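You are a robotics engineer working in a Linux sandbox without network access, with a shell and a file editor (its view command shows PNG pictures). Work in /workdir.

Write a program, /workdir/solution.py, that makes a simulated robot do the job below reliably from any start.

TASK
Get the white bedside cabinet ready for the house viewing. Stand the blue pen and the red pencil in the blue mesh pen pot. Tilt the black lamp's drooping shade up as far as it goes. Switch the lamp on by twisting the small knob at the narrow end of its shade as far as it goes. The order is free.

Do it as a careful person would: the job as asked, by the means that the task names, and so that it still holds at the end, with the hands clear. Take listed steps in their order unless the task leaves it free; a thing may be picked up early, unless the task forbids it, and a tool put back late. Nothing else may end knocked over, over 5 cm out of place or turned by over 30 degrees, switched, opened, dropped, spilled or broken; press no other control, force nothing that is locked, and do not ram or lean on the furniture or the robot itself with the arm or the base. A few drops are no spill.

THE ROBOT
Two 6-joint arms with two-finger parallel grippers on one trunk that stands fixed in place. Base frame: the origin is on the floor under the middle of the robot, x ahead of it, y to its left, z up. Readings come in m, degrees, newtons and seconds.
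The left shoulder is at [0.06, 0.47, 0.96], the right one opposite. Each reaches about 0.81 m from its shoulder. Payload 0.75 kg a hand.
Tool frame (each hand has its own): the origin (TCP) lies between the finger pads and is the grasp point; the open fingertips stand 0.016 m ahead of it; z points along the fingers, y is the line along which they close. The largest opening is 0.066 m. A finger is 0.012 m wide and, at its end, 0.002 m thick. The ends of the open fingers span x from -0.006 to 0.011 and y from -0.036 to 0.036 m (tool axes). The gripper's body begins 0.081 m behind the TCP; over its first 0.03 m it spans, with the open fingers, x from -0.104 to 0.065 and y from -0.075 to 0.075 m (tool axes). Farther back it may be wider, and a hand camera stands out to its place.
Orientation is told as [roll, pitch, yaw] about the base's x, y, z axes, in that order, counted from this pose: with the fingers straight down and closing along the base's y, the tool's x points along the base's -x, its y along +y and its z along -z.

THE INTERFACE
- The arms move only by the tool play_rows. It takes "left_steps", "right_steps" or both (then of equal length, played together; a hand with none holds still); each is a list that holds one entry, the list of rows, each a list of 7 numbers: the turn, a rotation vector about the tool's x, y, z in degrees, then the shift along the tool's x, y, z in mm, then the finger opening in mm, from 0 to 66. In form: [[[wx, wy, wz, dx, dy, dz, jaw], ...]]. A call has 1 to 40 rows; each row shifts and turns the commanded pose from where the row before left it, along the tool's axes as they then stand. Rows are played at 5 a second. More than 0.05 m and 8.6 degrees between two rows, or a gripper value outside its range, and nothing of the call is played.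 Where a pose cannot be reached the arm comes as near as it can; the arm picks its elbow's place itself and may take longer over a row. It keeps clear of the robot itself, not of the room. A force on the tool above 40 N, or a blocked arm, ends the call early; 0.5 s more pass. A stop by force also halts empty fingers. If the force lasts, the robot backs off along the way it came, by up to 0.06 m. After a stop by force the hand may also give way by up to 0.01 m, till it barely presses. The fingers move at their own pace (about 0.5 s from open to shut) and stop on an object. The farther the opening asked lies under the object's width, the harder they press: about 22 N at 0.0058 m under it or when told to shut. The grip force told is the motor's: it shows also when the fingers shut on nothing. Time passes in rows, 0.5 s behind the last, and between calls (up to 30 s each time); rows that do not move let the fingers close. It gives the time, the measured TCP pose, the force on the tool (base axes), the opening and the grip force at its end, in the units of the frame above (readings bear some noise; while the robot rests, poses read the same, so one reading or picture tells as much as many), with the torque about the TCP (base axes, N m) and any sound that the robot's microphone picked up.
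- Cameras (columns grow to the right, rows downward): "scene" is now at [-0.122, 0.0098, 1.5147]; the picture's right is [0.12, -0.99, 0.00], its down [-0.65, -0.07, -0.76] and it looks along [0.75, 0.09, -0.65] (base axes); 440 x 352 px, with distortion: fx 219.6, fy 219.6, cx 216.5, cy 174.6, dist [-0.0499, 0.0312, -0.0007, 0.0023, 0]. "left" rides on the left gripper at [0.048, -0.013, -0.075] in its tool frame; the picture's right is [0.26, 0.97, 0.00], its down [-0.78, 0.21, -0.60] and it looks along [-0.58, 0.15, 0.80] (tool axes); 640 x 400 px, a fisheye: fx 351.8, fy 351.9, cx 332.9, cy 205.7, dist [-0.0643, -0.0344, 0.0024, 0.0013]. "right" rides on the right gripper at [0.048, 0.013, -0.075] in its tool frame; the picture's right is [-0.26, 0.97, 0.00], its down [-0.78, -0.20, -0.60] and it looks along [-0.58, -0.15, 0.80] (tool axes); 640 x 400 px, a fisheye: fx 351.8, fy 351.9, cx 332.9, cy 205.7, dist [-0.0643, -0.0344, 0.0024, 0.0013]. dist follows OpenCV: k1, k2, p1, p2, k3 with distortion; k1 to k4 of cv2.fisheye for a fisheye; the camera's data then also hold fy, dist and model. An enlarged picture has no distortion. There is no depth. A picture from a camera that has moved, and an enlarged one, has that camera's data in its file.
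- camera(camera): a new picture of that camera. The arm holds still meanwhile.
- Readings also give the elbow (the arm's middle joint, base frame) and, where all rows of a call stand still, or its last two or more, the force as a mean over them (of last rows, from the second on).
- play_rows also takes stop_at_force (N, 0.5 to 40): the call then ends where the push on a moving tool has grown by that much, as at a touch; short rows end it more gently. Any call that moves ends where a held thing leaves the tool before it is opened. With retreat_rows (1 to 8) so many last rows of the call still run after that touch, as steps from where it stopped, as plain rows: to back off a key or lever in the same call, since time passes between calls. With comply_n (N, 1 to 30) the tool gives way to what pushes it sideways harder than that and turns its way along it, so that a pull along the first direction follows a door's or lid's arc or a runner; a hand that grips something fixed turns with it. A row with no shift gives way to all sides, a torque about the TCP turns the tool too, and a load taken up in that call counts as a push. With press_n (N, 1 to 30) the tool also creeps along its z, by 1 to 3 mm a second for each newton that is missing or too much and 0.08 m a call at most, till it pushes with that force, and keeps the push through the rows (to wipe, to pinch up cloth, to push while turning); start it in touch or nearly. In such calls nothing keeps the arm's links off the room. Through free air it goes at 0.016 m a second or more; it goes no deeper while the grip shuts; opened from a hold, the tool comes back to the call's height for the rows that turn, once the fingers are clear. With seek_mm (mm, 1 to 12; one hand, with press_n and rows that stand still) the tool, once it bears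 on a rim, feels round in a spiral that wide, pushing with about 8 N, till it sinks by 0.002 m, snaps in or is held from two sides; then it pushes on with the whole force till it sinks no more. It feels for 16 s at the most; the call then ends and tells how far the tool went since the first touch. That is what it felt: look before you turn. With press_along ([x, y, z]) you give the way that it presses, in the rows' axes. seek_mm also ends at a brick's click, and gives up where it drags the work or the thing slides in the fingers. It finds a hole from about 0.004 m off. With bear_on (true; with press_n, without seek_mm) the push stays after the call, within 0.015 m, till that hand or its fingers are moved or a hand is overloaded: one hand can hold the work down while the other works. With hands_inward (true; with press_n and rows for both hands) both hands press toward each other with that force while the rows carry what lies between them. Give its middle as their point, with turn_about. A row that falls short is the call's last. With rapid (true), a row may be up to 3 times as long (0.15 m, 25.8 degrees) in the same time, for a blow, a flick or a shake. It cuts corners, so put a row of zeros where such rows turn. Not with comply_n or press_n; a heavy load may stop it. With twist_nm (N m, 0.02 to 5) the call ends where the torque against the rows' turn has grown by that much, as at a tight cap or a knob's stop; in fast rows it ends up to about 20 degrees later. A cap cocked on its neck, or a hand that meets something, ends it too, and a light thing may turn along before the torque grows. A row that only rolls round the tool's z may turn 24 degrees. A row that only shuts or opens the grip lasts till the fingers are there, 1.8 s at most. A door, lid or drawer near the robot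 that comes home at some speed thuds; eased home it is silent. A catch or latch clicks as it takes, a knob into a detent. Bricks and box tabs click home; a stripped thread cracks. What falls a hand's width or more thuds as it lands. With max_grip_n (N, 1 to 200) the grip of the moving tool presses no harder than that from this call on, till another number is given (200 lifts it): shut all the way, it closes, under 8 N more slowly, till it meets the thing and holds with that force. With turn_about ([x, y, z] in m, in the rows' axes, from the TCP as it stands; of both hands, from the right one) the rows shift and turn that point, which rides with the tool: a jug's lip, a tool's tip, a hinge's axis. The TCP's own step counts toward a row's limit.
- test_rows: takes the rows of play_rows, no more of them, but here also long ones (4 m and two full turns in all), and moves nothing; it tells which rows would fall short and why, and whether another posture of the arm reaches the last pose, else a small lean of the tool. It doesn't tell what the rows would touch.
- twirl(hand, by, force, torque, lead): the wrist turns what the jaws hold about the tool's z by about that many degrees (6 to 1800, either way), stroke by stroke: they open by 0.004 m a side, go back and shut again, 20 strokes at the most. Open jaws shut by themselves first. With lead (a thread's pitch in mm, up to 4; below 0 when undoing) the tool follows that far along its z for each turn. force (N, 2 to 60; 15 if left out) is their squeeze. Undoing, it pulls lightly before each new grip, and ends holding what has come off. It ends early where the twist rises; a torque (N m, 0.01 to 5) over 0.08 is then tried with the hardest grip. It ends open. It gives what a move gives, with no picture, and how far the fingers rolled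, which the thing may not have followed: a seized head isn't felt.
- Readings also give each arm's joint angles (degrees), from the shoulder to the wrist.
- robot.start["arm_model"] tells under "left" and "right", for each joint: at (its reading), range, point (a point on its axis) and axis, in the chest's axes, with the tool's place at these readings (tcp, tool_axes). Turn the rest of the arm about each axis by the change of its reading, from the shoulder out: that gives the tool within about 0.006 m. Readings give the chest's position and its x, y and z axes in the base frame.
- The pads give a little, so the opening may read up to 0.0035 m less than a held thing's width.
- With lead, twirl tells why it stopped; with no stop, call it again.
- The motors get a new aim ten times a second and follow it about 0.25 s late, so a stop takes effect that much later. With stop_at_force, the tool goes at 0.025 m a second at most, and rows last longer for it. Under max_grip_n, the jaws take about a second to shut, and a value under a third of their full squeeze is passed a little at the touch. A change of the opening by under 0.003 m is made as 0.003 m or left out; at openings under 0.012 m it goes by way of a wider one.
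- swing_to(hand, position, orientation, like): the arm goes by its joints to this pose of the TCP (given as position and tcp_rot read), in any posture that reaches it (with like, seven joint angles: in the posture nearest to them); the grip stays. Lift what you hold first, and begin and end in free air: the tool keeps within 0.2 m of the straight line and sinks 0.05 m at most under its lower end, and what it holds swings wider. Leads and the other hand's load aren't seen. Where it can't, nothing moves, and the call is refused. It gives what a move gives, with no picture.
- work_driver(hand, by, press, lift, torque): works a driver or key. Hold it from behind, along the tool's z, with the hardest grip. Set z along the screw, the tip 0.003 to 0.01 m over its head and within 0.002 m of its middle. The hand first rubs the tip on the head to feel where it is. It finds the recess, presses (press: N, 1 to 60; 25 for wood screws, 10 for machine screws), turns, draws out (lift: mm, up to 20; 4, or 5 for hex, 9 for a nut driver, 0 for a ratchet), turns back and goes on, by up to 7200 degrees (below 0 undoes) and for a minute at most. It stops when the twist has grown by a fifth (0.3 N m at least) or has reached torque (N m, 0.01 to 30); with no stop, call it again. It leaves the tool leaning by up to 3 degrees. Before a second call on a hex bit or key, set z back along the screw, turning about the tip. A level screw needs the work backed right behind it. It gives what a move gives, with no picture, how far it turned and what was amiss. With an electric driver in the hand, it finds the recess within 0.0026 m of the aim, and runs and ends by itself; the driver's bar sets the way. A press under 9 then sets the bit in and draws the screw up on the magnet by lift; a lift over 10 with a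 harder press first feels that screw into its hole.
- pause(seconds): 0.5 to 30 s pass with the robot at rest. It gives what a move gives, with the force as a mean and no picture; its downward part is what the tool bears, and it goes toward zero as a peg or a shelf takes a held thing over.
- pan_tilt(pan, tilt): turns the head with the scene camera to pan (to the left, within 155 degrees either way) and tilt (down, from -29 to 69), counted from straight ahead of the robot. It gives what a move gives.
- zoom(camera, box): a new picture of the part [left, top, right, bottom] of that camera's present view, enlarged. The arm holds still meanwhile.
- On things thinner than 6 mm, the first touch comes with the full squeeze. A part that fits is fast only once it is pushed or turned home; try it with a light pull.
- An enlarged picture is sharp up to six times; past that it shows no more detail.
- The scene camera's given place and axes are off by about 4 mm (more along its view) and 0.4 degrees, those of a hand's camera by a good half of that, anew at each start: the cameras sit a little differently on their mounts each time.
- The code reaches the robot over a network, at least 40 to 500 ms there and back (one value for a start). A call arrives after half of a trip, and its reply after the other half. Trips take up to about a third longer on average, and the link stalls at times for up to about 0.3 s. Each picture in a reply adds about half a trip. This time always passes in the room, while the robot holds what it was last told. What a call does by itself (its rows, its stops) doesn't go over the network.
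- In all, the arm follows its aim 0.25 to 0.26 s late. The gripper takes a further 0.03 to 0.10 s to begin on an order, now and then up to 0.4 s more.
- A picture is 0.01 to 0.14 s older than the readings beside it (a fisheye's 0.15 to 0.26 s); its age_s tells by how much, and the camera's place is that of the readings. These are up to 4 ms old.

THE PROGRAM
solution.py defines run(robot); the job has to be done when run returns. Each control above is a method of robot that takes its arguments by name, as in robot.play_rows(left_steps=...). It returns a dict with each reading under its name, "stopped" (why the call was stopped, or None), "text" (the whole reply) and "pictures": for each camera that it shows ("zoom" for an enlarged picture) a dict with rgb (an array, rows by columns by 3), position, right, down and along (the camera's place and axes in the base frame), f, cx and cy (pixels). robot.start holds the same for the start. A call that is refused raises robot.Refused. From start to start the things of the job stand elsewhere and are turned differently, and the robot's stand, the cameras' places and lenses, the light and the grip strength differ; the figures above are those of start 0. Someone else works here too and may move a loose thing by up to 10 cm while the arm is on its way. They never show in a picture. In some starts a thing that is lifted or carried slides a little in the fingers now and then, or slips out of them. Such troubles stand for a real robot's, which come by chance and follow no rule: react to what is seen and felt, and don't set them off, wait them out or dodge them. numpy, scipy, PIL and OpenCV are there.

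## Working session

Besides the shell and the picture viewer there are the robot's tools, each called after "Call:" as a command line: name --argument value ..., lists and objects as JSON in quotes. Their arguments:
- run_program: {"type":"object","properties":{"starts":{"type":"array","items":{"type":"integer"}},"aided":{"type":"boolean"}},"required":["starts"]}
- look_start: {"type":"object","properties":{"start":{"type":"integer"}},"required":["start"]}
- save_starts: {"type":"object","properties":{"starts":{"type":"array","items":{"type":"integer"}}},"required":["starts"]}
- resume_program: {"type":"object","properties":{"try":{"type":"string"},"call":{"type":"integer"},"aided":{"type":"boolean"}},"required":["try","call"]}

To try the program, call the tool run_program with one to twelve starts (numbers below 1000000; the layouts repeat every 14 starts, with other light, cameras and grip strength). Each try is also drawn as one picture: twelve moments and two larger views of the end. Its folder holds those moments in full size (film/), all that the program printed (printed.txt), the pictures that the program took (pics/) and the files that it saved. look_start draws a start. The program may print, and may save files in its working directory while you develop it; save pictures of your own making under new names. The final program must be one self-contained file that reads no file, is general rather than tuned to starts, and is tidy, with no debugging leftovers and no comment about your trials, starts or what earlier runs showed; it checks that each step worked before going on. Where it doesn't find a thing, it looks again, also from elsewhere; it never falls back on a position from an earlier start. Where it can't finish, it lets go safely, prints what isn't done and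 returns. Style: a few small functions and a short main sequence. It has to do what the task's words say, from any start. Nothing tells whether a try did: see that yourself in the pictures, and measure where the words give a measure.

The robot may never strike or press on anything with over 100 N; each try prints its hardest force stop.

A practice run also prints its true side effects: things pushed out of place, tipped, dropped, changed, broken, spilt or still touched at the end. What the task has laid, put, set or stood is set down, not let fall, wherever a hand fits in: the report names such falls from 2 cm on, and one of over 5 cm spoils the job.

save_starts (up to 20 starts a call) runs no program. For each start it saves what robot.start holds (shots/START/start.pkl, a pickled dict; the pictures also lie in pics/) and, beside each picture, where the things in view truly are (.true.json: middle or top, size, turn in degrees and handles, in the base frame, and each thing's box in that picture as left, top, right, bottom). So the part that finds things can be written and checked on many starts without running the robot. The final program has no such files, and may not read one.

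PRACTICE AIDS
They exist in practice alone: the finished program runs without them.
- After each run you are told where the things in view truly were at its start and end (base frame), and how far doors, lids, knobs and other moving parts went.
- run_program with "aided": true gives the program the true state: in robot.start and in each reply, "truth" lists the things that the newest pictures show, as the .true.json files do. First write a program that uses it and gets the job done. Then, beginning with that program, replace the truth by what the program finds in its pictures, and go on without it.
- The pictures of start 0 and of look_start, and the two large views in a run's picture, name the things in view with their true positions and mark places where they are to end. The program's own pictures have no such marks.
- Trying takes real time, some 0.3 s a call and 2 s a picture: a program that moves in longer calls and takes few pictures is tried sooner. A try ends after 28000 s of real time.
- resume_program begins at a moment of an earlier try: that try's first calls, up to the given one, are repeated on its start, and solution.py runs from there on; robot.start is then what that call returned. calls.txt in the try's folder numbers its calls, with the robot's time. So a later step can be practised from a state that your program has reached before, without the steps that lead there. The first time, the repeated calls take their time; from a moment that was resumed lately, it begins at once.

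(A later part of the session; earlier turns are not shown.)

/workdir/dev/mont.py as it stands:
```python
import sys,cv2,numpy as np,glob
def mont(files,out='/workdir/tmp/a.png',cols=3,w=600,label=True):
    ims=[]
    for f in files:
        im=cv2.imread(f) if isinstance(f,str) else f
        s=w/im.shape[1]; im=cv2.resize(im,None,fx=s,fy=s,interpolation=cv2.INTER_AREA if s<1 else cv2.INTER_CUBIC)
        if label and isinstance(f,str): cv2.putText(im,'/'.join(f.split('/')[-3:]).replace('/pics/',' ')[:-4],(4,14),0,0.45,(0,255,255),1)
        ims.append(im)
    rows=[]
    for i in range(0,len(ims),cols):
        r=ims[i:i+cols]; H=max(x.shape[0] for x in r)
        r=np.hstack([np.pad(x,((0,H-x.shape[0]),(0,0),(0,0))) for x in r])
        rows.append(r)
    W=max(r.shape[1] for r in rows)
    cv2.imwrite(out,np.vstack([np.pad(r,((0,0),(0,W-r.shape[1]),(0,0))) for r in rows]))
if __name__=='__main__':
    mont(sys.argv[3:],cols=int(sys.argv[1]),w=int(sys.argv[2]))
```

View /workdir/runs/029_start1011/film.png

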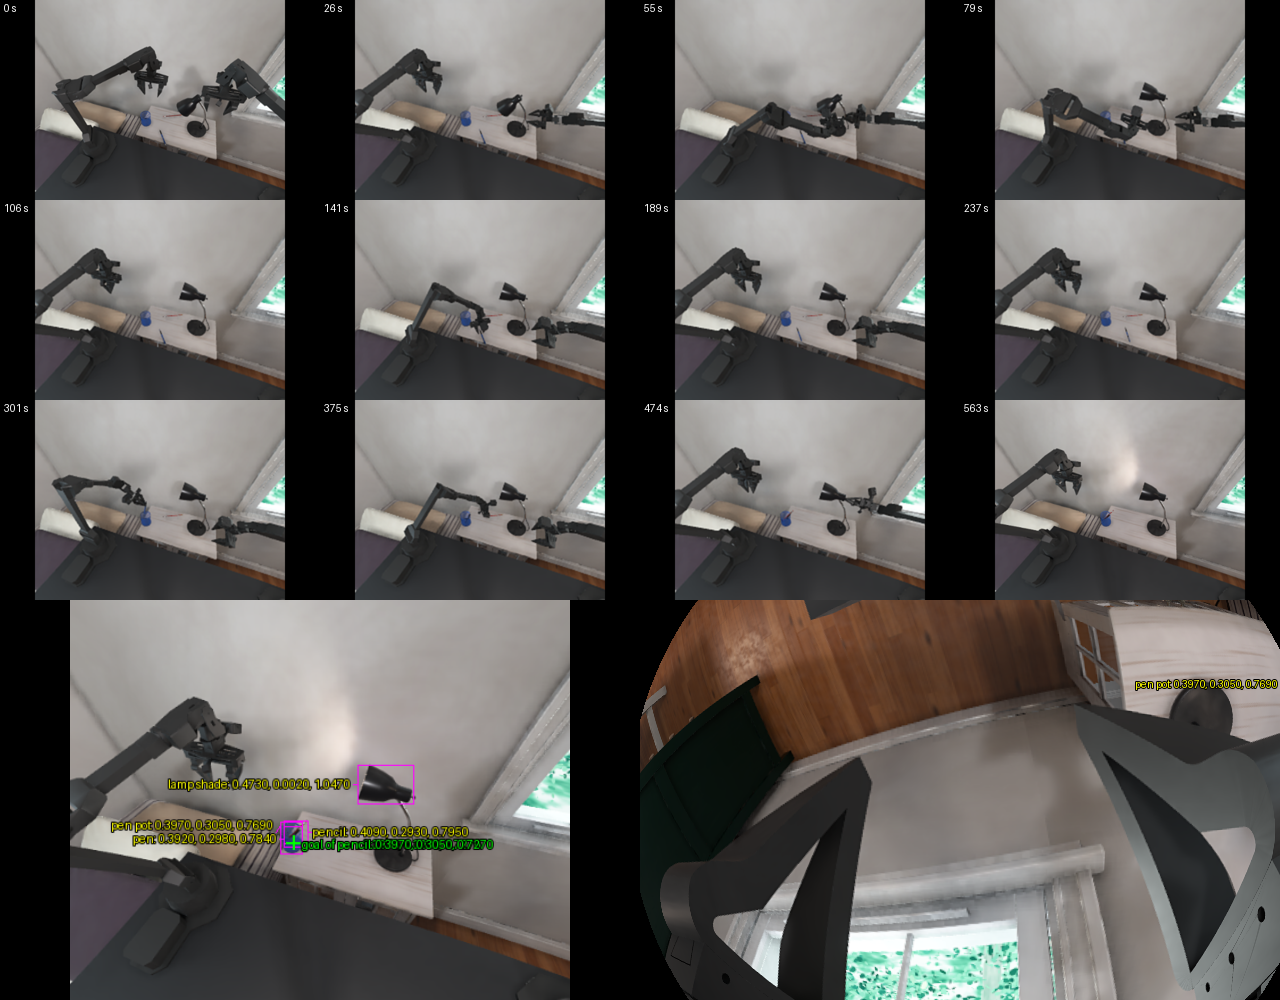

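```bash
cd /workdir/runs; F=""; for r in 029_start10*; do F="$F $r/pics/$(ls $r/pics | grep zoom.png | tail -1)"; done; python3 ../dev/mont.py 4 400 $F
```

```text
(no output)
```

View /workdir/tmp/a.png

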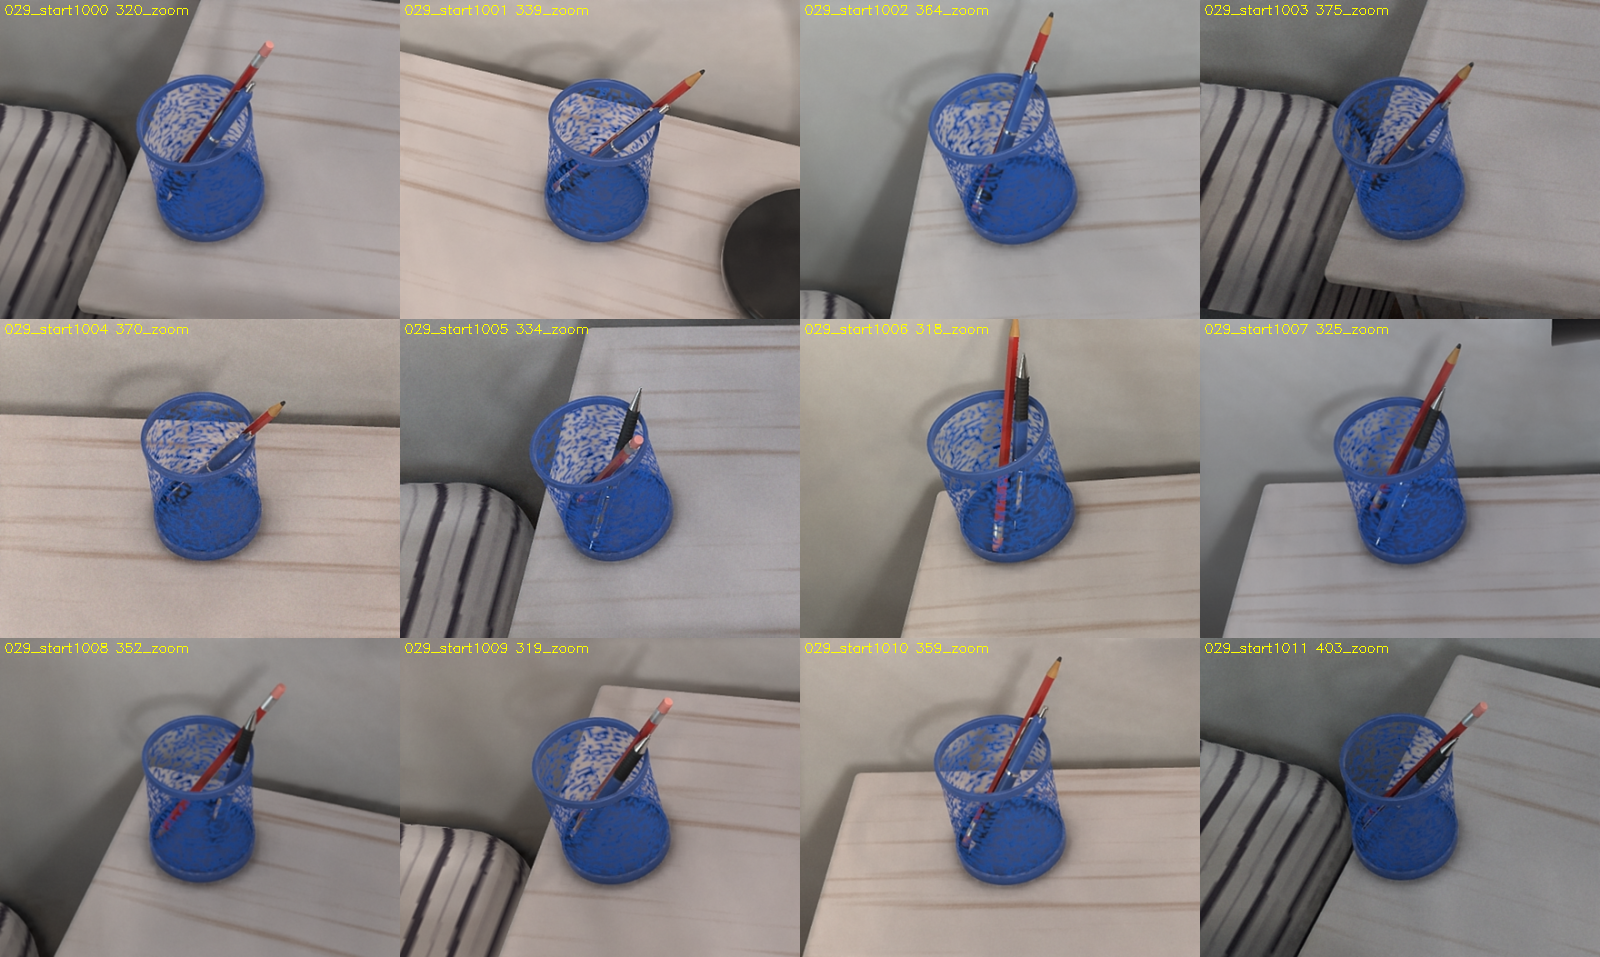

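Call:
run_program --starts '[1012,1013,2014,3015,4016,5017,6018,7019,8020,9021,10022,11023]'

```text
start 1012: the program ran to its end; ended at 452 s after 313 calls; force stops 0; side effects: none; picture: runs/030_start1012/film.png
truly, at the start (base frame, m): pen middle [0.316, 0.212, 0.725], turned -139.0 degrees; pen pot middle [0.544, 0.207, 0.769], turned -84.0 degrees; pencil middle [0.354, 0.067, 0.724], turned 19.0 degrees; lamp shade middle [0.447, -0.001, 0.986], turned to -28.0 degrees (shut -30.0, open 35.0); lamp switch middle [0.454, -0.053, 1.063], turned to -0.0 degrees (shut 0.0, open 90.0); desk lamp middle [0.46, -0.095, 0.871], turned -82.0 degrees
truly, at the end (base frame, m): pen middle [0.546, 0.203, 0.782], turned 148.0 degrees; pen pot middle [0.542, 0.208, 0.769], turned -84.0 degrees; pencil middle [0.563, 0.208, 0.797], turned 139.0 degrees; lamp shade middle [0.467, 0.002, 1.047], turned to 35.0 degrees (shut -30.0, open 35.0)
truly, parts that move: lamp shade turns from -30 (shut) to 35 (open) degrees: -28 at the start, -28.3 to 35 on the way, 35 at the end; lamp switch turns from 0 (shut) to 90 (open) degrees: -0 at the start, -0 to 90 on the way, 90 at the end; cabinet left door turns from 0 (shut) to 105 (open) degrees: 0 at the start, 0 to 0 on the way, 0 at the end; tide pools book cover turns from 0 (shut) to 180 (open) degrees: -0 at the start, -0 to -0 on the way, -0 at the end; cabinet right door turns from 0 (shut) to 105 (open) degrees: 0 at the start, 0 to 0 on the way, 0 at the end
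All done.

start 1013: the program ran to its end; ended at 399 s after 294 calls; force stops 0; side effects: none; picture: runs/030_start1013/film.png
truly, at the start (base frame, m): pen middle [0.34, 0.121, 0.725], turned 119.0 degrees; pen pot middle [0.408, 0.267, 0.769], turned 179.0 degrees; pencil middle [0.557, 0.085, 0.724], turned 108.0 degrees; lamp shade middle [0.447, -0.001, 0.986], turned to -28.0 degrees (shut -30.0, open 35.0); lamp switch middle [0.454, -0.053, 1.063], turned to -0.0 degrees (shut 0.0, open 90.0); desk lamp middle [0.46, -0.095, 0.871], turned -82.0 degrees
truly, at the end (base frame, m): pen middle [0.41, 0.261, 0.784], turned -51.0 degrees; pen pot middle [0.408, 0.267, 0.769], turned 180.0 degrees; pencil middle [0.427, 0.259, 0.798], turned -62.0 degrees; lamp shade middle [0.467, 0.002, 1.046], turned to 34.1 degrees (shut -30.0, open 35.0)
truly, parts that move: lamp shade turns from -30 (shut) to 35 (open) degrees: -28 at the start, -28.3 to 35 on the way, 34.1 at the end; lamp switch turns from 0 (shut) to 90 (open) degrees: -0 at the start, -0 to 90 on the way, 90 at the end; tide pools book cover turns from 0 (shut) to 180 (open) degrees: -0 at the start, -0 to -0 on the way, -0 at the end; cabinet left door turns from 0 (shut) to 105 (open) degrees: 0 at the start, 0 to 0 on the way, 0 at the end; cabinet right door turns from 0 (shut) to 105 (open) degrees: 0 at the start, 0 to 0 on the way, 0 at the end
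All done.

start 2014: the program ran to its end; ended at 512 s after 374 calls; force stops 0; side effects: none; picture: runs/030_start2014/film.png
truly, at the start (base frame, m): pen middle [0.389, 0.158, 0.725], turned 89.0 degrees; pen pot middle [0.562, 0.271, 0.769], turned -159.0 degrees; pencil middle [0.335, 0.039, 0.724], turned 161.0 degrees; lamp shade middle [0.447, -0.001, 0.986], turned to -28.0 degrees (shut -30.0, open 35.0); lamp switch middle [0.454, -0.053, 1.063], turned to -0.0 degrees (shut 0.0, open 90.0); desk lamp middle [0.46, -0.095, 0.871], turned -82.0 degrees
truly, at the end (base frame, m): pen middle [0.564, 0.267, 0.783], turned 149.0 degrees; pen pot middle [0.561, 0.271, 0.769], turned -159.0 degrees; pencil middle [0.577, 0.268, 0.796], turned -30.0 degrees; lamp shade middle [0.461, 0.0, 1.047], turned to 35.0 degrees (shut -30.0, open 35.0)
truly, parts that move: lamp shade turns from -30 (shut) to 35 (open) degrees: -28 at the start, -28.3 to 35 on the way, 35 at the end; lamp switch turns from 0 (shut) to 90 (open) degrees: -0 at the start, -0 to 90 on the way, 90 at the end; cabinet left door turns from 0 (shut) to 105 (open) degrees: 0 at the start, 0 to 0 on the way, 0 at the end; tide pools book cover turns from 0 (shut) to 180 (open) degrees: -0 at the start, -0 to -0 on the way, -0 at the end; cabinet right door turns from 0 (shut) to 105 (open) degrees: 0 at the start, 0 to 0 on the way, 0 at the end
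standing the pen in the pot: the left hand does not see the pen where it was
standing the pencil in the pot: stopped in row 8 (left hand): the held thing left the tool; the commanded pose is now the measured one
All done.

start 3015: the program ran to its end; ended at 460 s after 285 calls; force stops 0; side effects: none; picture: runs/030_start3015/film.png
truly, at the start (base frame, m): pen middle [0.34, 0.121, 0.725], turned 119.0 degrees; pen pot middle [0.408, 0.267, 0.769], turned 179.0 degrees; pencil middle [0.557, 0.085, 0.724], turned 108.0 degrees; lamp shade middle [0.447, -0.001, 0.986], turned to -28.0 degrees (shut -30.0, open 35.0); lamp switch middle [0.454, -0.053, 1.063], turned to -0.0 degrees (shut 0.0, open 90.0); desk lamp middle [0.46, -0.095, 0.871], turned -82.0 degrees
truly, at the end (base frame, m): pen middle [0.409, 0.261, 0.784], turned -56.0 degrees; pen pot middle [0.408, 0.267, 0.769], turned 180.0 degrees; pencil middle [0.425, 0.257, 0.797], turned -66.0 degrees; lamp shade middle [0.468, 0.003, 1.047], turned to 34.7 degrees (shut -30.0, open 35.0)
truly, parts that move: lamp shade turns from -30 (shut) to 35 (open) degrees: -28 at the start, -28.4 to 35 on the way, 34.7 at the end; lamp switch turns from 0 (shut) to 90 (open) degrees: -0 at the start, -0 to 90 on the way, 90 at the end; cabinet left door turns from 0 (shut) to 105 (open) degrees: 0 at the start, 0 to 0 on the way, 0 at the end; tide pools book cover turns from 0 (shut) to 180 (open) degrees: -0 at the start, -0 to -0 on the way, -0 at the end; cabinet right door turns from 0 (shut) to 105 (open) degrees: 0 at the start, 0 to 0 on the way, 0 at the end
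All done.

start 4016: the program ran to its end; ended at 580 s after 298 calls; force stops 0; side effects: none; picture: runs/030_start4016/film.png
truly, at the start (base frame, m): pen middle [0.389, 0.158, 0.725], turned 89.0 degrees; pen pot middle [0.562, 0.271, 0.769], turned -159.0 degrees; pencil middle [0.335, 0.039, 0.724], turned 161.0 degrees; lamp shade middle [0.447, -0.001, 0.986], turned to -28.0 degrees (shut -30.0, open 35.0); lamp switch middle [0.454, -0.053, 1.063], turned to -0.0 degrees (shut 0.0, open 90.0); desk lamp middle [0.46, -0.095, 0.871], turned -82.0 degrees
truly, at the end (base frame, m): pen middle [0.561, 0.261, 0.783], turned -29.0 degrees; pen pot middle [0.559, 0.271, 0.769], turned -159.0 degrees; pencil middle [0.574, 0.265, 0.796], turned -29.0 degrees; lamp shade middle [0.462, 0.003, 1.047], turned to 34.5 degrees (shut -30.0, open 35.0)
truly, parts that move: lamp shade turns from -30 (shut) to 35 (open) degrees: -28 at the start, -28.3 to 35 on the way, 34.5 at the end; lamp switch turns from 0 (shut) to 90 (open) degrees: -0 at the start, -0 to 90 on the way, 90 at the end; cabinet left door turns from 0 (shut) to 105 (open) degrees: 0 at the start, 0 to 0 on the way, 0 at the end; tide pools book cover turns from 0 (shut) to 180 (open) degrees: -0 at the start, -0 to -0 on the way, -0 at the end; cabinet right door turns from 0 (shut) to 105 (open) degrees: 0 at the start, 0 to 0 on the way, 0 at the end
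All done.

start 5017: the program ran to its end; ended at 497 s after 307 calls; force stops 0; side effects: none; picture: runs/030_start5017/film.png
truly, at the start (base frame, m): pen middle [0.34, 0.121, 0.725], turned 119.0 degrees; pen pot middle [0.408, 0.267, 0.769], turned 179.0 degrees; pencil middle [0.557, 0.085, 0.724], turned 108.0 degrees; lamp shade middle [0.447, -0.001, 0.986], turned to -28.0 degrees (shut -30.0, open 35.0); lamp switch middle [0.454, -0.053, 1.063], turned to -0.0 degrees (shut 0.0, open 90.0); desk lamp middle [0.46, -0.095, 0.871], turned -82.0 degrees
truly, at the end (base frame, m): pen middle [0.41, 0.262, 0.783], turned -61.0 degrees; pen pot middle [0.408, 0.267, 0.769], turned 180.0 degrees; pencil middle [0.424, 0.257, 0.797], turned -67.0 degrees; lamp shade middle [0.466, -0.001, 1.047], turned to 34.7 degrees (shut -30.0, open 35.0)
truly, parts that move: lamp shade turns from -30 (shut) to 35 (open) degrees: -28 at the start, -28.4 to 35 on the way, 34.7 at the end; lamp switch turns from 0 (shut) to 90 (open) degrees: -0 at the start, -0 to 90 on the way, 90 at the end; tide pools book cover turns from 0 (shut) to 180 (open) degrees: -0 at the start, -0 to -0 on the way, -0 at the end; cabinet left door turns from 0 (shut) to 105 (open) degrees: 0 at the start, 0 to 0 on the way, 0 at the end; cabinet right door turns from 0 (shut) to 105 (open) degrees: 0 at the start, 0 to 0 on the way, 0 at the end
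All done.

start 6018: the program ran to its end; ended at 476 s after 282 calls; force stops 0; side effects: none; picture: runs/030_start6018/film.png
truly, at the start (base frame, m): pen middle [0.389, 0.158, 0.725], turned 89.0 degrees; pen pot middle [0.562, 0.271, 0.769], turned -159.0 degrees; pencil middle [0.335, 0.039, 0.724], turned 161.0 degrees; lamp shade middle [0.447, -0.001, 0.986], turned to -28.0 degrees (shut -30.0, open 35.0); lamp switch middle [0.454, -0.053, 1.063], turned to -0.0 degrees (shut 0.0, open 90.0); desk lamp middle [0.46, -0.095, 0.871], turned -82.0 degrees
truly, at the end (base frame, m): pen middle [0.562, 0.268, 0.784], turned -15.0 degrees; pen pot middle [0.558, 0.271, 0.769], turned -160.0 degrees; pencil middle [0.577, 0.274, 0.797], turned -22.0 degrees; lamp shade middle [0.465, 0.004, 1.047], turned to 34.9 degrees (shut -30.0, open 35.0)
truly, parts that move: lamp shade turns from -30 (shut) to 35 (open) degrees: -28 at the start, -28.4 to 35 on the way, 34.9 at the end; lamp switch turns from 0 (shut) to 90 (open) degrees: -0 at the start, -0 to 90 on the way, 90 at the end; cabinet left door turns from 0 (shut) to 105 (open) degrees: 0 at the start, 0 to 0 on the way, 0 at the end; tide pools book cover turns from 0 (shut) to 180 (open) degrees: -0 at the start, -0 to -0 on the way, -0 at the end; cabinet right door turns from 0 (shut) to 105 (open) degrees: 0 at the start, 0 to 0 on the way, 0 at the end
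All done.

start 7019: the program ran to its end; ended at 479 s after 300 calls; force stops 0; side effects: none; picture: runs/030_start7019/film.png
truly, at the start (base frame, m): pen middle [0.34, 0.121, 0.725], turned 119.0 degrees; pen pot middle [0.408, 0.267, 0.769], turned 179.0 degrees; pencil middle [0.557, 0.085, 0.724], turned 108.0 degrees; lamp shade middle [0.447, -0.001, 0.986], turned to -28.0 degrees (shut -30.0, open 35.0); lamp switch middle [0.454, -0.053, 1.063], turned to -0.0 degrees (shut 0.0, open 90.0); desk lamp middle [0.46, -0.095, 0.871], turned -82.0 degrees
truly, at the end (base frame, m): pen middle [0.397, 0.26, 0.783], turned -93.0 degrees; pen pot middle [0.408, 0.267, 0.769], turned 180.0 degrees; pencil middle [0.409, 0.25, 0.796], turned -107.0 degrees; lamp shade middle [0.466, 0.002, 1.047], turned to 34.8 degrees (shut -30.0, open 35.0)
truly, parts that move: lamp shade turns from -30 (shut) to 35 (open) degrees: -28 at the start, -28.4 to 35 on the way, 34.8 at the end; lamp switch turns from 0 (shut) to 90 (open) degrees: -0 at the start, -0 to 90 on the way, 90 at the end; tide pools book cover turns from 0 (shut) to 180 (open) degrees: -0 at the start, -0 to -0 on the way, -0 at the end; cabinet left door turns from 0 (shut) to 105 (open) degrees: 0 at the start, 0 to 0 on the way, 0 at the end; cabinet right door turns from 0 (shut) to 105 (open) degrees: 0 at the start, 0 to 0 on the way, 0 at the end
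All done.

start 8020: the program ran to its end; ended at 569 s after 329 calls; force stops 0; side effects: none; picture: runs/030_start8020/film.png
truly, at the start (base frame, m): pen middle [0.389, 0.158, 0.725], turned 89.0 degrees; pen pot middle [0.562, 0.271, 0.769], turned -159.0 degrees; pencil middle [0.335, 0.039, 0.724], turned 161.0 degrees; lamp shade middle [0.447, -0.001, 0.986], turned to -28.0 degrees (shut -30.0, open 35.0); lamp switch middle [0.454, -0.053, 1.063], turned to -0.0 degrees (shut 0.0, open 90.0); desk lamp middle [0.46, -0.095, 0.871], turned -82.0 degrees
truly, at the end (base frame, m): pen middle [0.56, 0.263, 0.783], turned -31.0 degrees; pen pot middle [0.557, 0.272, 0.769], turned -161.0 degrees; pencil middle [0.576, 0.269, 0.797], turned -44.0 degrees; lamp shade middle [0.461, 0.002, 1.047], turned to 34.6 degrees (shut -30.0, open 35.0)
truly, parts that move: lamp shade turns from -30 (shut) to 35 (open) degrees: -28 at the start, -28.3 to 35 on the way, 34.6 at the end; lamp switch turns from 0 (shut) to 90 (open) degrees: -0 at the start, -0 to 90 on the way, 90 at the end; cabinet left door turns from 0 (shut) to 105 (open) degrees: 0 at the start, 0 to 0 on the way, 0 at the end; tide pools book cover turns from 0 (shut) to 180 (open) degrees: -0 at the start, -0 to -0 on the way, -0 at the end; cabinet right door turns from 0 (shut) to 105 (open) degrees: 0 at the start, 0 to 0 on the way, 0 at the end
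standing the pen in the pot: the left hand does not see the pen where it was
All done.

start 9021: the program ran to its end; ended at 490 s after 295 calls; force stops 0; side effects: none; picture: runs/030_start9021/film.png
truly, at the start (base frame, m): pen middle [0.34, 0.121, 0.725], turned 119.0 degrees; pen pot middle [0.408, 0.267, 0.769], turned 179.0 degrees; pencil middle [0.557, 0.085, 0.724], turned 108.0 degrees; lamp shade middle [0.447, -0.001, 0.986], turned to -28.0 degrees (shut -30.0, open 35.0); lamp switch middle [0.454, -0.053, 1.063], turned to -0.0 degrees (shut 0.0, open 90.0); desk lamp middle [0.46, -0.095, 0.871], turned -82.0 degrees
truly, at the end (base frame, m): pen middle [0.409, 0.261, 0.784], turned -52.0 degrees; pen pot middle [0.408, 0.267, 0.769], turned 180.0 degrees; pencil middle [0.427, 0.259, 0.798], turned -64.0 degrees; lamp shade middle [0.47, 0.004, 1.047], turned to 34.7 degrees (shut -30.0, open 35.0)
truly, parts that move: lamp shade turns from -30 (shut) to 35 (open) degrees: -28 at the start, -28.3 to 35 on the way, 34.7 at the end; lamp switch turns from 0 (shut) to 90 (open) degrees: -0 at the start, -0 to 90 on the way, 90 at the end; cabinet left door turns from 0 (shut) to 105 (open) degrees: 0 at the start, 0 to 0 on the way, 0 at the end; tide pools book cover turns from 0 (shut) to 180 (open) degrees: -0 at the start, -0 to -0 on the way, -0 at the end; cabinet right door turns from 0 (shut) to 105 (open) degrees: 0 at the start, 0 to 0 on the way, 0 at the end
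All done.

start 10022: the program ran to its end; ended at 499 s after 336 calls; force stops 0; side effects: none; picture: runs/030_start10022/film.png
truly, at the start (base frame, m): pen middle [0.389, 0.158, 0.725], turned 89.0 degrees; pen pot middle [0.562, 0.271, 0.769], turned -159.0 degrees; pencil middle [0.335, 0.039, 0.724], turned 161.0 degrees; lamp shade middle [0.447, -0.001, 0.986], turned to -28.0 degrees (shut -30.0, open 35.0); lamp switch middle [0.454, -0.053, 1.063], turned to -0.0 degrees (shut 0.0, open 90.0); desk lamp middle [0.46, -0.095, 0.871], turned -82.0 degrees
truly, at the end (base frame, m): pen middle [0.561, 0.262, 0.783], turned -24.0 degrees; pen pot middle [0.559, 0.271, 0.769], turned -160.0 degrees; pencil middle [0.575, 0.268, 0.796], turned -23.0 degrees; lamp shade middle [0.461, 0.003, 1.047], turned to 34.7 degrees (shut -30.0, open 35.0)
truly, parts that move: lamp shade turns from -30 (shut) to 35 (open) degrees: -28 at the start, -28.3 to 35 on the way, 34.7 at the end; lamp switch turns from 0 (shut) to 90 (open) degrees: -0 at the start, -0 to 90 on the way, 90 at the end; cabinet left door turns from 0 (shut) to 105 (open) degrees: 0 at the start, 0 to 0 on the way, 0 at the end; tide pools book cover turns from 0 (shut) to 180 (open) degrees: -0 at the start, -0 to -0 on the way, -0 at the end; cabinet right door turns from 0 (shut) to 105 (open) degrees: 0 at the start, 0 to 0 on the way, 0 at the end
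All done.

start 11023: the program ran to its end; ended at 507 s after 285 calls; force stops 0; side effects: none; picture: runs/030_start11023/film.png
truly, at the start (base frame, m): pen middle [0.34, 0.121, 0.725], turned 119.0 degrees; pen pot middle [0.408, 0.267, 0.769], turned 179.0 degrees; pencil middle [0.557, 0.085, 0.724], turned 108.0 degrees; lamp shade middle [0.447, -0.001, 0.986], turned to -28.0 degrees (shut -30.0, open 35.0); lamp switch middle [0.454, -0.053, 1.063], turned to -0.0 degrees (shut 0.0, open 90.0); desk lamp middle [0.46, -0.095, 0.871], turned -82.0 degrees
truly, at the end (base frame, m): pen middle [0.405, 0.26, 0.783], turned -66.0 degrees; pen pot middle [0.408, 0.267, 0.769], turned 179.0 degrees; pencil middle [0.426, 0.252, 0.799], turned -88.0 degrees; lamp shade middle [0.467, 0.001, 1.047], turned to 34.9 degrees (shut -30.0, open 35.0)
truly, parts that move: lamp shade turns from -30 (shut) to 35 (open) degrees: -28 at the start, -28.3 to 35 on the way, 34.9 at the end; lamp switch turns from 0 (shut) to 90 (open) degrees: -0 at the start, -0 to 90 on the way, 90 at the end; tide pools book cover turns from 0 (shut) to 180 (open) degrees: -0 at the start, -0 to -0 on the way, -0 at the end; cabinet left door turns from 0 (shut) to 105 (open) degrees: 0 at the start, 0 to 0 on the way, 0 at the end; cabinet right door turns from 0 (shut) to 105 (open) degrees: 0 at the start, 0 to 0 on the way, 0 at the end
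All done.
```

Call:
run_program --starts '[50000,50001,50002,50003,50004,50005,50006,50007,50008,50009,50010,50011]'

```text
start 50000: the program ran to its end; ended at 589 s after 341 calls; force stops 0; side effects: none; picture: runs/031_start50000/film.png
truly, at the start (base frame, m): pen middle [0.332, 0.113, 0.725], turned -26.0 degrees; pen pot middle [0.374, 0.268, 0.769], turned 60.0 degrees; pencil middle [0.506, 0.122, 0.724], turned -3.0 degrees; lamp shade middle [0.447, -0.001, 0.986], turned to -28.0 degrees (shut -30.0, open 35.0); lamp switch middle [0.454, -0.053, 1.063], turned to -0.0 degrees (shut 0.0, open 90.0); desk lamp middle [0.46, -0.095, 0.871], turned -82.0 degrees
truly, at the end (base frame, m): pen middle [0.338, 0.203, 0.783], turned -74.0 degrees; pen pot middle [0.344, 0.211, 0.769], turned 63.0 degrees; pencil middle [0.356, 0.196, 0.797], turned 89.0 degrees; lamp shade middle [0.465, 0.002, 1.047], turned to 34.8 degrees (shut -30.0, open 35.0)
truly, parts that move: lamp shade turns from -30 (shut) to 35 (open) degrees: -28 at the start, -28.3 to 35 on the way, 34.8 at the end; lamp switch turns from 0 (shut) to 90 (open) degrees: -0 at the start, -0 to 90 on the way, 90 at the end; tide pools book cover turns from 0 (shut) to 180 (open) degrees: -0 at the start, -0 to -0 on the way, -0 at the end; cabinet left door turns from 0 (shut) to 105 (open) degrees: 0 at the start, 0 to 0 on the way, 0 at the end; cabinet right door turns from 0 (shut) to 105 (open) degrees: 0 at the start, 0 to 0 on the way, 0 at the end
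standing the pen in the pot: the pot has been moved
switching the lamp on: the right hand does not see the lamp where it was
switching the lamp on: the right hand does not see the lamp where it was
All done.

start 50001: the program ran to its end; ended at 432 s after 322 calls; force stops 0; side effects: none; picture: runs/031_start50001/film.png
truly, at the start (base frame, m): pen middle [0.36, 0.333, 0.725], turned 63.0 degrees; pen pot middle [0.489, 0.134, 0.769], turned 17.0 degrees; pencil middle [0.363, 0.165, 0.724], turned -100.0 degrees; lamp shade middle [0.447, 0.049, 0.986], turned to -28.0 degrees (shut -30.0, open 35.0); chest-side window middle [0.666, -0.695, 1.165], slid to -0.0 (shut 0.0, open 0.5)
truly, at the end (base frame, m): pen middle [0.486, 0.13, 0.783], turned 96.0 degrees; pen pot middle [0.487, 0.135, 0.769], turned 18.0 degrees; pencil middle [0.494, 0.12, 0.795], turned 96.0 degrees; lamp shade middle [0.459, 0.054, 1.047], turned to 34.6 degrees (shut -30.0, open 35.0)
truly, parts that move: lamp shade turns from -30 (shut) to 35 (open) degrees: -28 at the start, -28.3 to 35 on the way, 34.6 at the end; chest-side window slides from 0 (shut) to 500 (open) mm: -0 at the start, -0 to -0 on the way, -0 at the end; lamp switch turns from 0 (shut) to 90 (open) degrees: -0 at the start, -0 to 90 on the way, 90 at the end; cabinet left door turns from 0 (shut) to 105 (open) degrees: 0 at the start, 0 to 0 on the way, 0 at the end; tide pools book cover turns from 0 (shut) to 180 (open) degrees: -0 at the start, -0 to -0 on the way, -0 at the end; cabinet right door turns from 0 (shut) to 105 (open) degrees: 0 at the start, 0 to 0 on the way, 0 at the end
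All done.

start 50002: the program ran to its end; ended at 640 s after 361 calls; force stops 0; side effects: none; picture: runs/031_start50002/film.png
truly, at the start (base frame, m): pen middle [0.403, 0.232, 0.725], turned -26.0 degrees; pen pot middle [0.536, 0.256, 0.769], turned -15.0 degrees; pencil middle [0.582, 0.065, 0.724], turned 157.0 degrees; lamp shade middle [0.497, -0.001, 0.986], turned to -28.0 degrees (shut -30.0, open 35.0); lamp switch middle [0.504, -0.053, 1.063], turned to -0.0 degrees (shut 0.0, open 90.0)
truly, at the end (base frame, m): pen middle [0.535, 0.251, 0.783], turned 85.0 degrees; pen pot middle [0.537, 0.256, 0.769], turned -15.0 degrees; pencil middle [0.543, 0.24, 0.796], turned -93.0 degrees; lamp shade middle [0.501, 0.003, 1.047], turned to 34.7 degrees (shut -30.0, open 35.0)
truly, parts that move: lamp shade turns from -30 (shut) to 35 (open) degrees: -28 at the start, -28.5 to 35 on the way, 34.7 at the end; lamp switch turns from 0 (shut) to 90 (open) degrees: -0 at the start, -0 to 90 on the way, 90 at the end; cabinet left door turns from 0 (shut) to 105 (open) degrees: 0 at the start, 0 to 0 on the way, 0 at the end; tide pools book cover turns from 0 (shut) to 180 (open) degrees: -0 at the start, -0 to -0 on the way, -0 at the end; cabinet right door turns from 0 (shut) to 105 (open) degrees: 0 at the start, 0 to 0 on the way, 0 at the end
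All done.

start 50003: the program ran to its end; ended at 410 s after 302 calls; force stops 0; side effects: none; picture: runs/031_start50003/film.png
truly, at the start (base frame, m): pen middle [0.479, 0.152, 0.725], turned -19.0 degrees; pen pot middle [0.349, 0.292, 0.769], turned 41.0 degrees; pencil middle [0.334, 0.059, 0.724], turned 75.0 degrees; lamp shade middle [0.447, -0.001, 0.986], turned to -28.0 degrees (shut -30.0, open 35.0); lamp switch middle [0.454, -0.053, 1.063], turned to -0.0 degrees (shut 0.0, open 90.0); desk lamp middle [0.46, -0.095, 0.871], turned -82.0 degrees
truly, at the end (base frame, m): pen middle [0.345, 0.286, 0.782], turned 109.0 degrees; pen pot middle [0.346, 0.293, 0.769], turned 42.0 degrees; pencil middle [0.362, 0.279, 0.798], turned -82.0 degrees; lamp shade middle [0.463, 0.002, 1.047], turned to 35.0 degrees (shut -30.0, open 35.0)
truly, parts that move: lamp shade turns from -30 (shut) to 35 (open) degrees: -28 at the start, -28.3 to 35 on the way, 35 at the end; lamp switch turns from 0 (shut) to 90 (open) degrees: -0 at the start, -0 to 90 on the way, 90 at the end; tide pools book cover turns from 0 (shut) to 180 (open) degrees: -0 at the start, -0 to -0 on the way, -0 at the end; cabinet left door turns from 0 (shut) to 105 (open) degrees: 0 at the start, 0 to 0 on the way, 0 at the end; cabinet right door turns from 0 (shut) to 105 (open) degrees: 0 at the start, 0 to 0 on the way, 0 at the end
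All done.

start 50004: the program ran to its end; ended at 494 s after 355 calls; force stops 0; side effects: none; picture: runs/031_start50004/film.png
truly, at the start (base frame, m): pen middle [0.388, 0.162, 0.725], turned 79.0 degrees; pen pot middle [0.495, 0.147, 0.769], turned 153.0 degrees; pencil middle [0.303, 0.04, 0.724], turned 103.0 degrees; lamp shade middle [0.447, -0.001, 0.986], turned to -28.0 degrees (shut -30.0, open 35.0); lamp switch middle [0.454, -0.053, 1.063], turned to -0.0 degrees (shut 0.0, open 90.0); desk lamp middle [0.46, -0.095, 0.871], turned -82.0 degrees
truly, at the end (base frame, m): pen middle [0.484, 0.129, 0.791], turned 77.0 degrees; pen pot middle [0.495, 0.147, 0.769], turned 153.0 degrees; pencil middle [0.493, 0.131, 0.796], turned -106.0 degrees; lamp shade middle [0.472, 0.001, 1.047], turned to 34.4 degrees (shut -30.0, open 35.0)
truly, parts that move: lamp shade turns from -30 (shut) to 35 (open) degrees: -28 at the start, -28.3 to 35 on the way, 34.4 at the end; lamp switch turns from 0 (shut) to 90 (open) degrees: -0 at the start, -0 to 90 on the way, 90 at the end; tide pools book cover turns from 0 (shut) to 180 (open) degrees: -0 at the start, -0 to -0 on the way, -0 at the end; cabinet left door turns from 0 (shut) to 105 (open) degrees: 0 at the start, 0 to 0 on the way, 0 at the end; cabinet right door turns from 0 (shut) to 105 (open) degrees: 0 at the start, 0 to 0 on the way, 0 at the end
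All done.

start 50005: the program ran to its end; ended at 425 s after 285 calls; force stops 0; side effects: none; picture: runs/031_start50005/film.png
truly, at the start (base frame, m): pen middle [0.309, 0.067, 0.725], turned 94.0 degrees; pen pot middle [0.396, 0.275, 0.769], turned 31.0 degrees; pencil middle [0.467, 0.096, 0.724], turned -66.0 degrees; lamp shade middle [0.447, -0.001, 0.986], turned to -28.0 degrees (shut -30.0, open 35.0); lamp switch middle [0.454, -0.053, 1.063], turned to -0.0 degrees (shut 0.0, open 90.0)
truly, at the end (base frame, m): pen middle [0.397, 0.269, 0.783], turned -55.0 degrees; pen pot middle [0.395, 0.275, 0.769], turned 30.0 degrees; pencil middle [0.412, 0.266, 0.797], turned 112.0 degrees; lamp shade middle [0.468, 0.002, 1.047], turned to 34.8 degrees (shut -30.0, open 35.0)
truly, parts that move: lamp shade turns from -30 (shut) to 35 (open) degrees: -28 at the start, -28.3 to 35 on the way, 34.8 at the end; lamp switch turns from 0 (shut) to 90 (open) degrees: -0 at the start, -0 to 90 on the way, 90 at the end; cabinet left door turns from 0 (shut) to 105 (open) degrees: 0 at the start, 0 to 0 on the way, 0 at the end; tide pools book cover turns from 0 (shut) to 180 (open) degrees: -0 at the start, -0 to -0 on the way, -0 at the end; cabinet right door turns from 0 (shut) to 105 (open) degrees: 0 at the start, 0 to 0 on the way, 0 at the end
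All done.

start 50006: the program ran to its end; ended at 606 s after 328 calls; force stops 0; side effects: none; picture: runs/031_start50006/film.png
truly, at the start (base frame, m): pen middle [0.389, 0.158, 0.725], turned 89.0 degrees; pen pot middle [0.562, 0.271, 0.769], turned -159.0 degrees; pencil middle [0.335, 0.039, 0.724], turned 161.0 degrees; lamp shade middle [0.447, -0.001, 0.986], turned to -28.0 degrees (shut -30.0, open 35.0); lamp switch middle [0.454, -0.053, 1.063], turned to -0.0 degrees (shut 0.0, open 90.0); desk lamp middle [0.46, -0.095, 0.871], turned -82.0 degrees
truly, at the end (base frame, m): pen middle [0.56, 0.263, 0.784], turned -24.0 degrees; pen pot middle [0.558, 0.273, 0.769], turned -161.0 degrees; pencil middle [0.576, 0.27, 0.797], turned -34.0 degrees; lamp shade middle [0.463, 0.0, 1.047], turned to 34.6 degrees (shut -30.0, open 35.0)
truly, parts that move: lamp shade turns from -30 (shut) to 35 (open) degrees: -28 at the start, -28.4 to 35 on the way, 34.6 at the end; lamp switch turns from 0 (shut) to 90 (open) degrees: -0 at the start, -0 to 90 on the way, 90 at the end; cabinet left door turns from 0 (shut) to 105 (open) degrees: 0 at the start, 0 to 0 on the way, 0 at the end; tide pools book cover turns from 0 (shut) to 180 (open) degrees: -0 at the start, -0 to -0 on the way, -0 at the end; cabinet right door turns from 0 (shut) to 105 (open) degrees: 0 at the start, 0 to 0 on the way, 0 at the end
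standing the pen in the pot: the left hand does not see the pen where it was
All done.

start 50007: the program ran to its end; ended at 562 s after 341 calls; force stops 0; side effects: none; picture: runs/031_start50007/film.png
truly, at the start (base frame, m): pen middle [0.421, 0.257, 0.725], turned -130.0 degrees; pen pot middle [0.547, 0.213, 0.769], turned 128.0 degrees; pencil middle [0.333, 0.079, 0.724], turned 23.0 degrees; lamp shade middle [0.447, -0.001, 0.986], turned to -28.0 degrees (shut -30.0, open 35.0); lamp switch middle [0.454, -0.053, 1.063], turned to -0.0 degrees (shut 0.0, open 90.0); desk lamp middle [0.46, -0.095, 0.871], turned -82.0 degrees
truly, at the end (base frame, m): pen middle [0.547, 0.208, 0.783], turned 134.0 degrees; pen pot middle [0.546, 0.214, 0.769], turned 128.0 degrees; pencil middle [0.563, 0.206, 0.797], turned -53.0 degrees; lamp shade middle [0.465, 0.002, 1.047], turned to 34.7 degrees (shut -30.0, open 35.0)
truly, parts that move: lamp shade turns from -30 (shut) to 35 (open) degrees: -28 at the start, -28.4 to 35 on the way, 34.7 at the end; lamp switch turns from 0 (shut) to 90 (open) degrees: -0 at the start, -0 to 90 on the way, 90 at the end; tide pools book cover turns from 0 (shut) to 180 (open) degrees: -0 at the start, -0 to -0 on the way, -0 at the end; cabinet left door turns from 0 (shut) to 105 (open) degrees: 0 at the start, 0 to 0 on the way, 0 at the end; cabinet right door turns from 0 (shut) to 105 (open) degrees: 0 at the start, 0 to 0 on the way, 0 at the end
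standing the pen in the pot: the left hand does not see the pen where it was
All done.

start 50008: the program ran to its end; ended at 448 s after 289 calls; force stops 0; side effects: none; picture: runs/031_start50008/film.png
truly, at the start (base frame, m): pen middle [0.35, 0.306, 0.725], turned -23.0 degrees; pen pot middle [0.538, 0.269, 0.769], turned 44.0 degrees; pencil middle [0.438, 0.101, 0.724], turned -16.0 degrees; lamp shade middle [0.447, -0.001, 0.986], turned to -28.0 degrees (shut -30.0, open 35.0); lamp switch middle [0.454, -0.053, 1.063], turned to -0.0 degrees (shut 0.0, open 90.0); desk lamp middle [0.46, -0.095, 0.871], turned -82.0 degrees
truly, at the end (base frame, m): pen middle [0.538, 0.264, 0.782], turned 130.0 degrees; pen pot middle [0.537, 0.269, 0.769], turned 44.0 degrees; pencil middle [0.553, 0.263, 0.796], turned 127.0 degrees; lamp shade middle [0.465, 0.003, 1.047], turned to 34.6 degrees (shut -30.0, open 35.0)
truly, parts that move: lamp shade turns from -30 (shut) to 35 (open) degrees: -28 at the start, -28.3 to 35 on the way, 34.6 at the end; lamp switch turns from 0 (shut) to 90 (open) degrees: -0 at the start, -0 to 90 on the way, 90 at the end; tide pools book cover turns from 0 (shut) to 180 (open) degrees: -0 at the start, -0 to -0 on the way, -0 at the end; cabinet left door turns from 0 (shut) to 105 (open) degrees: 0 at the start, 0 to 0 on the way, 0 at the end; cabinet right door turns from 0 (shut) to 105 (open) degrees: 0 at the start, 0 to 0 on the way, 0 at the end
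All done.

start 50009: the program ran to its end; ended at 570 s after 336 calls; force stops 0; side effects: none; picture: runs/031_start50009/film.png
truly, at the start (base frame, m): pen middle [0.48, 0.162, 0.725], turned 139.0 degrees; pen pot middle [0.432, 0.329, 0.769], turned -108.0 degrees; pencil middle [0.344, 0.049, 0.724], turned -92.0 degrees; lamp shade middle [0.447, 0.049, 0.986], turned to -28.0 degrees (shut -30.0, open 35.0); lamp switch middle [0.454, -0.003, 1.063], turned to -0.0 degrees (shut 0.0, open 90.0); desk lamp middle [0.46, -0.045, 0.871], turned -82.0 degrees
truly, at the end (base frame, m): pen middle [0.432, 0.323, 0.783], turned -65.0 degrees; pen pot middle [0.432, 0.329, 0.769], turned -108.0 degrees; pencil middle [0.449, 0.318, 0.796], turned 108.0 degrees; lamp shade middle [0.469, 0.049, 1.047], turned to 34.4 degrees (shut -30.0, open 35.0)
truly, parts that move: lamp shade turns from -30 (shut) to 35 (open) degrees: -28 at the start, -28.4 to 35 on the way, 34.4 at the end; lamp switch turns from 0 (shut) to 90 (open) degrees: -0 at the start, -0 to 90 on the way, 90 at the end; tide pools book cover turns from 0 (shut) to 180 (open) degrees: -0 at the start, -0 to -0 on the way, -0 at the end; cabinet left door turns from 0 (shut) to 105 (open) degrees: 0 at the start, 0 to 0 on the way, 0 at the end; cabinet right door turns from 0 (shut) to 105 (open) degrees: 0 at the start, 0 to 0 on the way, 0 at the end
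All done.

start 50010: the program ran to its end; ended at 523 s after 340 calls; force stops 0; side effects: none; picture: runs/031_start50010/film.png
truly, at the start (base frame, m): pen middle [0.376, 0.212, 0.725], turned 33.0 degrees; pen pot middle [0.566, 0.203, 0.769], turned -145.0 degrees; pencil middle [0.559, 0.108, 0.724], turned 168.0 degrees; lamp shade middle [0.497, -0.001, 0.986], turned to -28.0 degrees (shut -30.0, open 35.0); lamp switch middle [0.504, -0.053, 1.063], turned to -0.0 degrees (shut 0.0, open 90.0)
truly, at the end (base frame, m): pen middle [0.569, 0.198, 0.782], turned 127.0 degrees; pen pot middle [0.566, 0.203, 0.769], turned -144.0 degrees; pencil middle [0.586, 0.197, 0.798], turned -60.0 degrees; lamp shade middle [0.517, 0.003, 1.047], turned to 34.7 degrees (shut -30.0, open 35.0)
truly, parts that move: lamp shade turns from -30 (shut) to 35 (open) degrees: -28 at the start, -28.3 to 35 on the way, 34.7 at the end; lamp switch turns from 0 (shut) to 90 (open) degrees: -0 at the start, -0 to 90 on the way, 90 at the end; tide pools book cover turns from 0 (shut) to 180 (open) degrees: -0 at the start, -0 to -0 on the way, -0 at the end; cabinet left door turns from 0 (shut) to 105 (open) degrees: 0 at the start, 0 to 0 on the way, 0 at the end; cabinet right door turns from 0 (shut) to 105 (open) degrees: 0 at the start, 0 to 0 on the way, 0 at the end
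standing the pen in the pot: the left hand does not see the pen where it was
All done.

start 50011: the program ran to its end; ended at 488 s after 324 calls; force stops 0; side effects: none; picture: runs/031_start50011/film.png
truly, at the start (base frame, m): pen middle [0.314, 0.139, 0.725], turned 37.0 degrees; pen pot middle [0.398, 0.305, 0.769], turned -179.0 degrees; pencil middle [0.535, 0.112, 0.724], turned -65.0 degrees; lamp shade middle [0.447, -0.001, 0.986], turned to -28.0 degrees (shut -30.0, open 35.0); lamp switch middle [0.454, -0.053, 1.063], turned to -0.0 degrees (shut 0.0, open 90.0); desk lamp middle [0.46, -0.095, 0.871], turned -82.0 degrees
truly, at the end (base frame, m): pen middle [0.391, 0.298, 0.783], turned -81.0 degrees; pen pot middle [0.396, 0.305, 0.769], turned -179.0 degrees; pencil middle [0.406, 0.291, 0.796], turned 94.0 degrees; lamp shade middle [0.466, 0.002, 1.047], turned to 34.4 degrees (shut -30.0, open 35.0)
truly, parts that move: lamp shade turns from -30 (shut) to 35 (open) degrees: -28 at the start, -28.3 to 35 on the way, 34.4 at the end; lamp switch turns from 0 (shut) to 90 (open) degrees: -0 at the start, -0 to 90 on the way, 90 at the end; cabinet left door turns from 0 (shut) to 105 (open) degrees: 0 at the start, 0 to 0 on the way, 0 at the end; tide pools book cover turns from 0 (shut) to 180 (open) degrees: -0 at the start, -0 to -0 on the way, -0 at the end; cabinet right door turns from 0 (shut) to 105 (open) degrees: 0 at the start, 0 to 0 on the way, 0 at the end
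standing the pencil in the pot: the left hand does not see the pencil where it was
All done.
```

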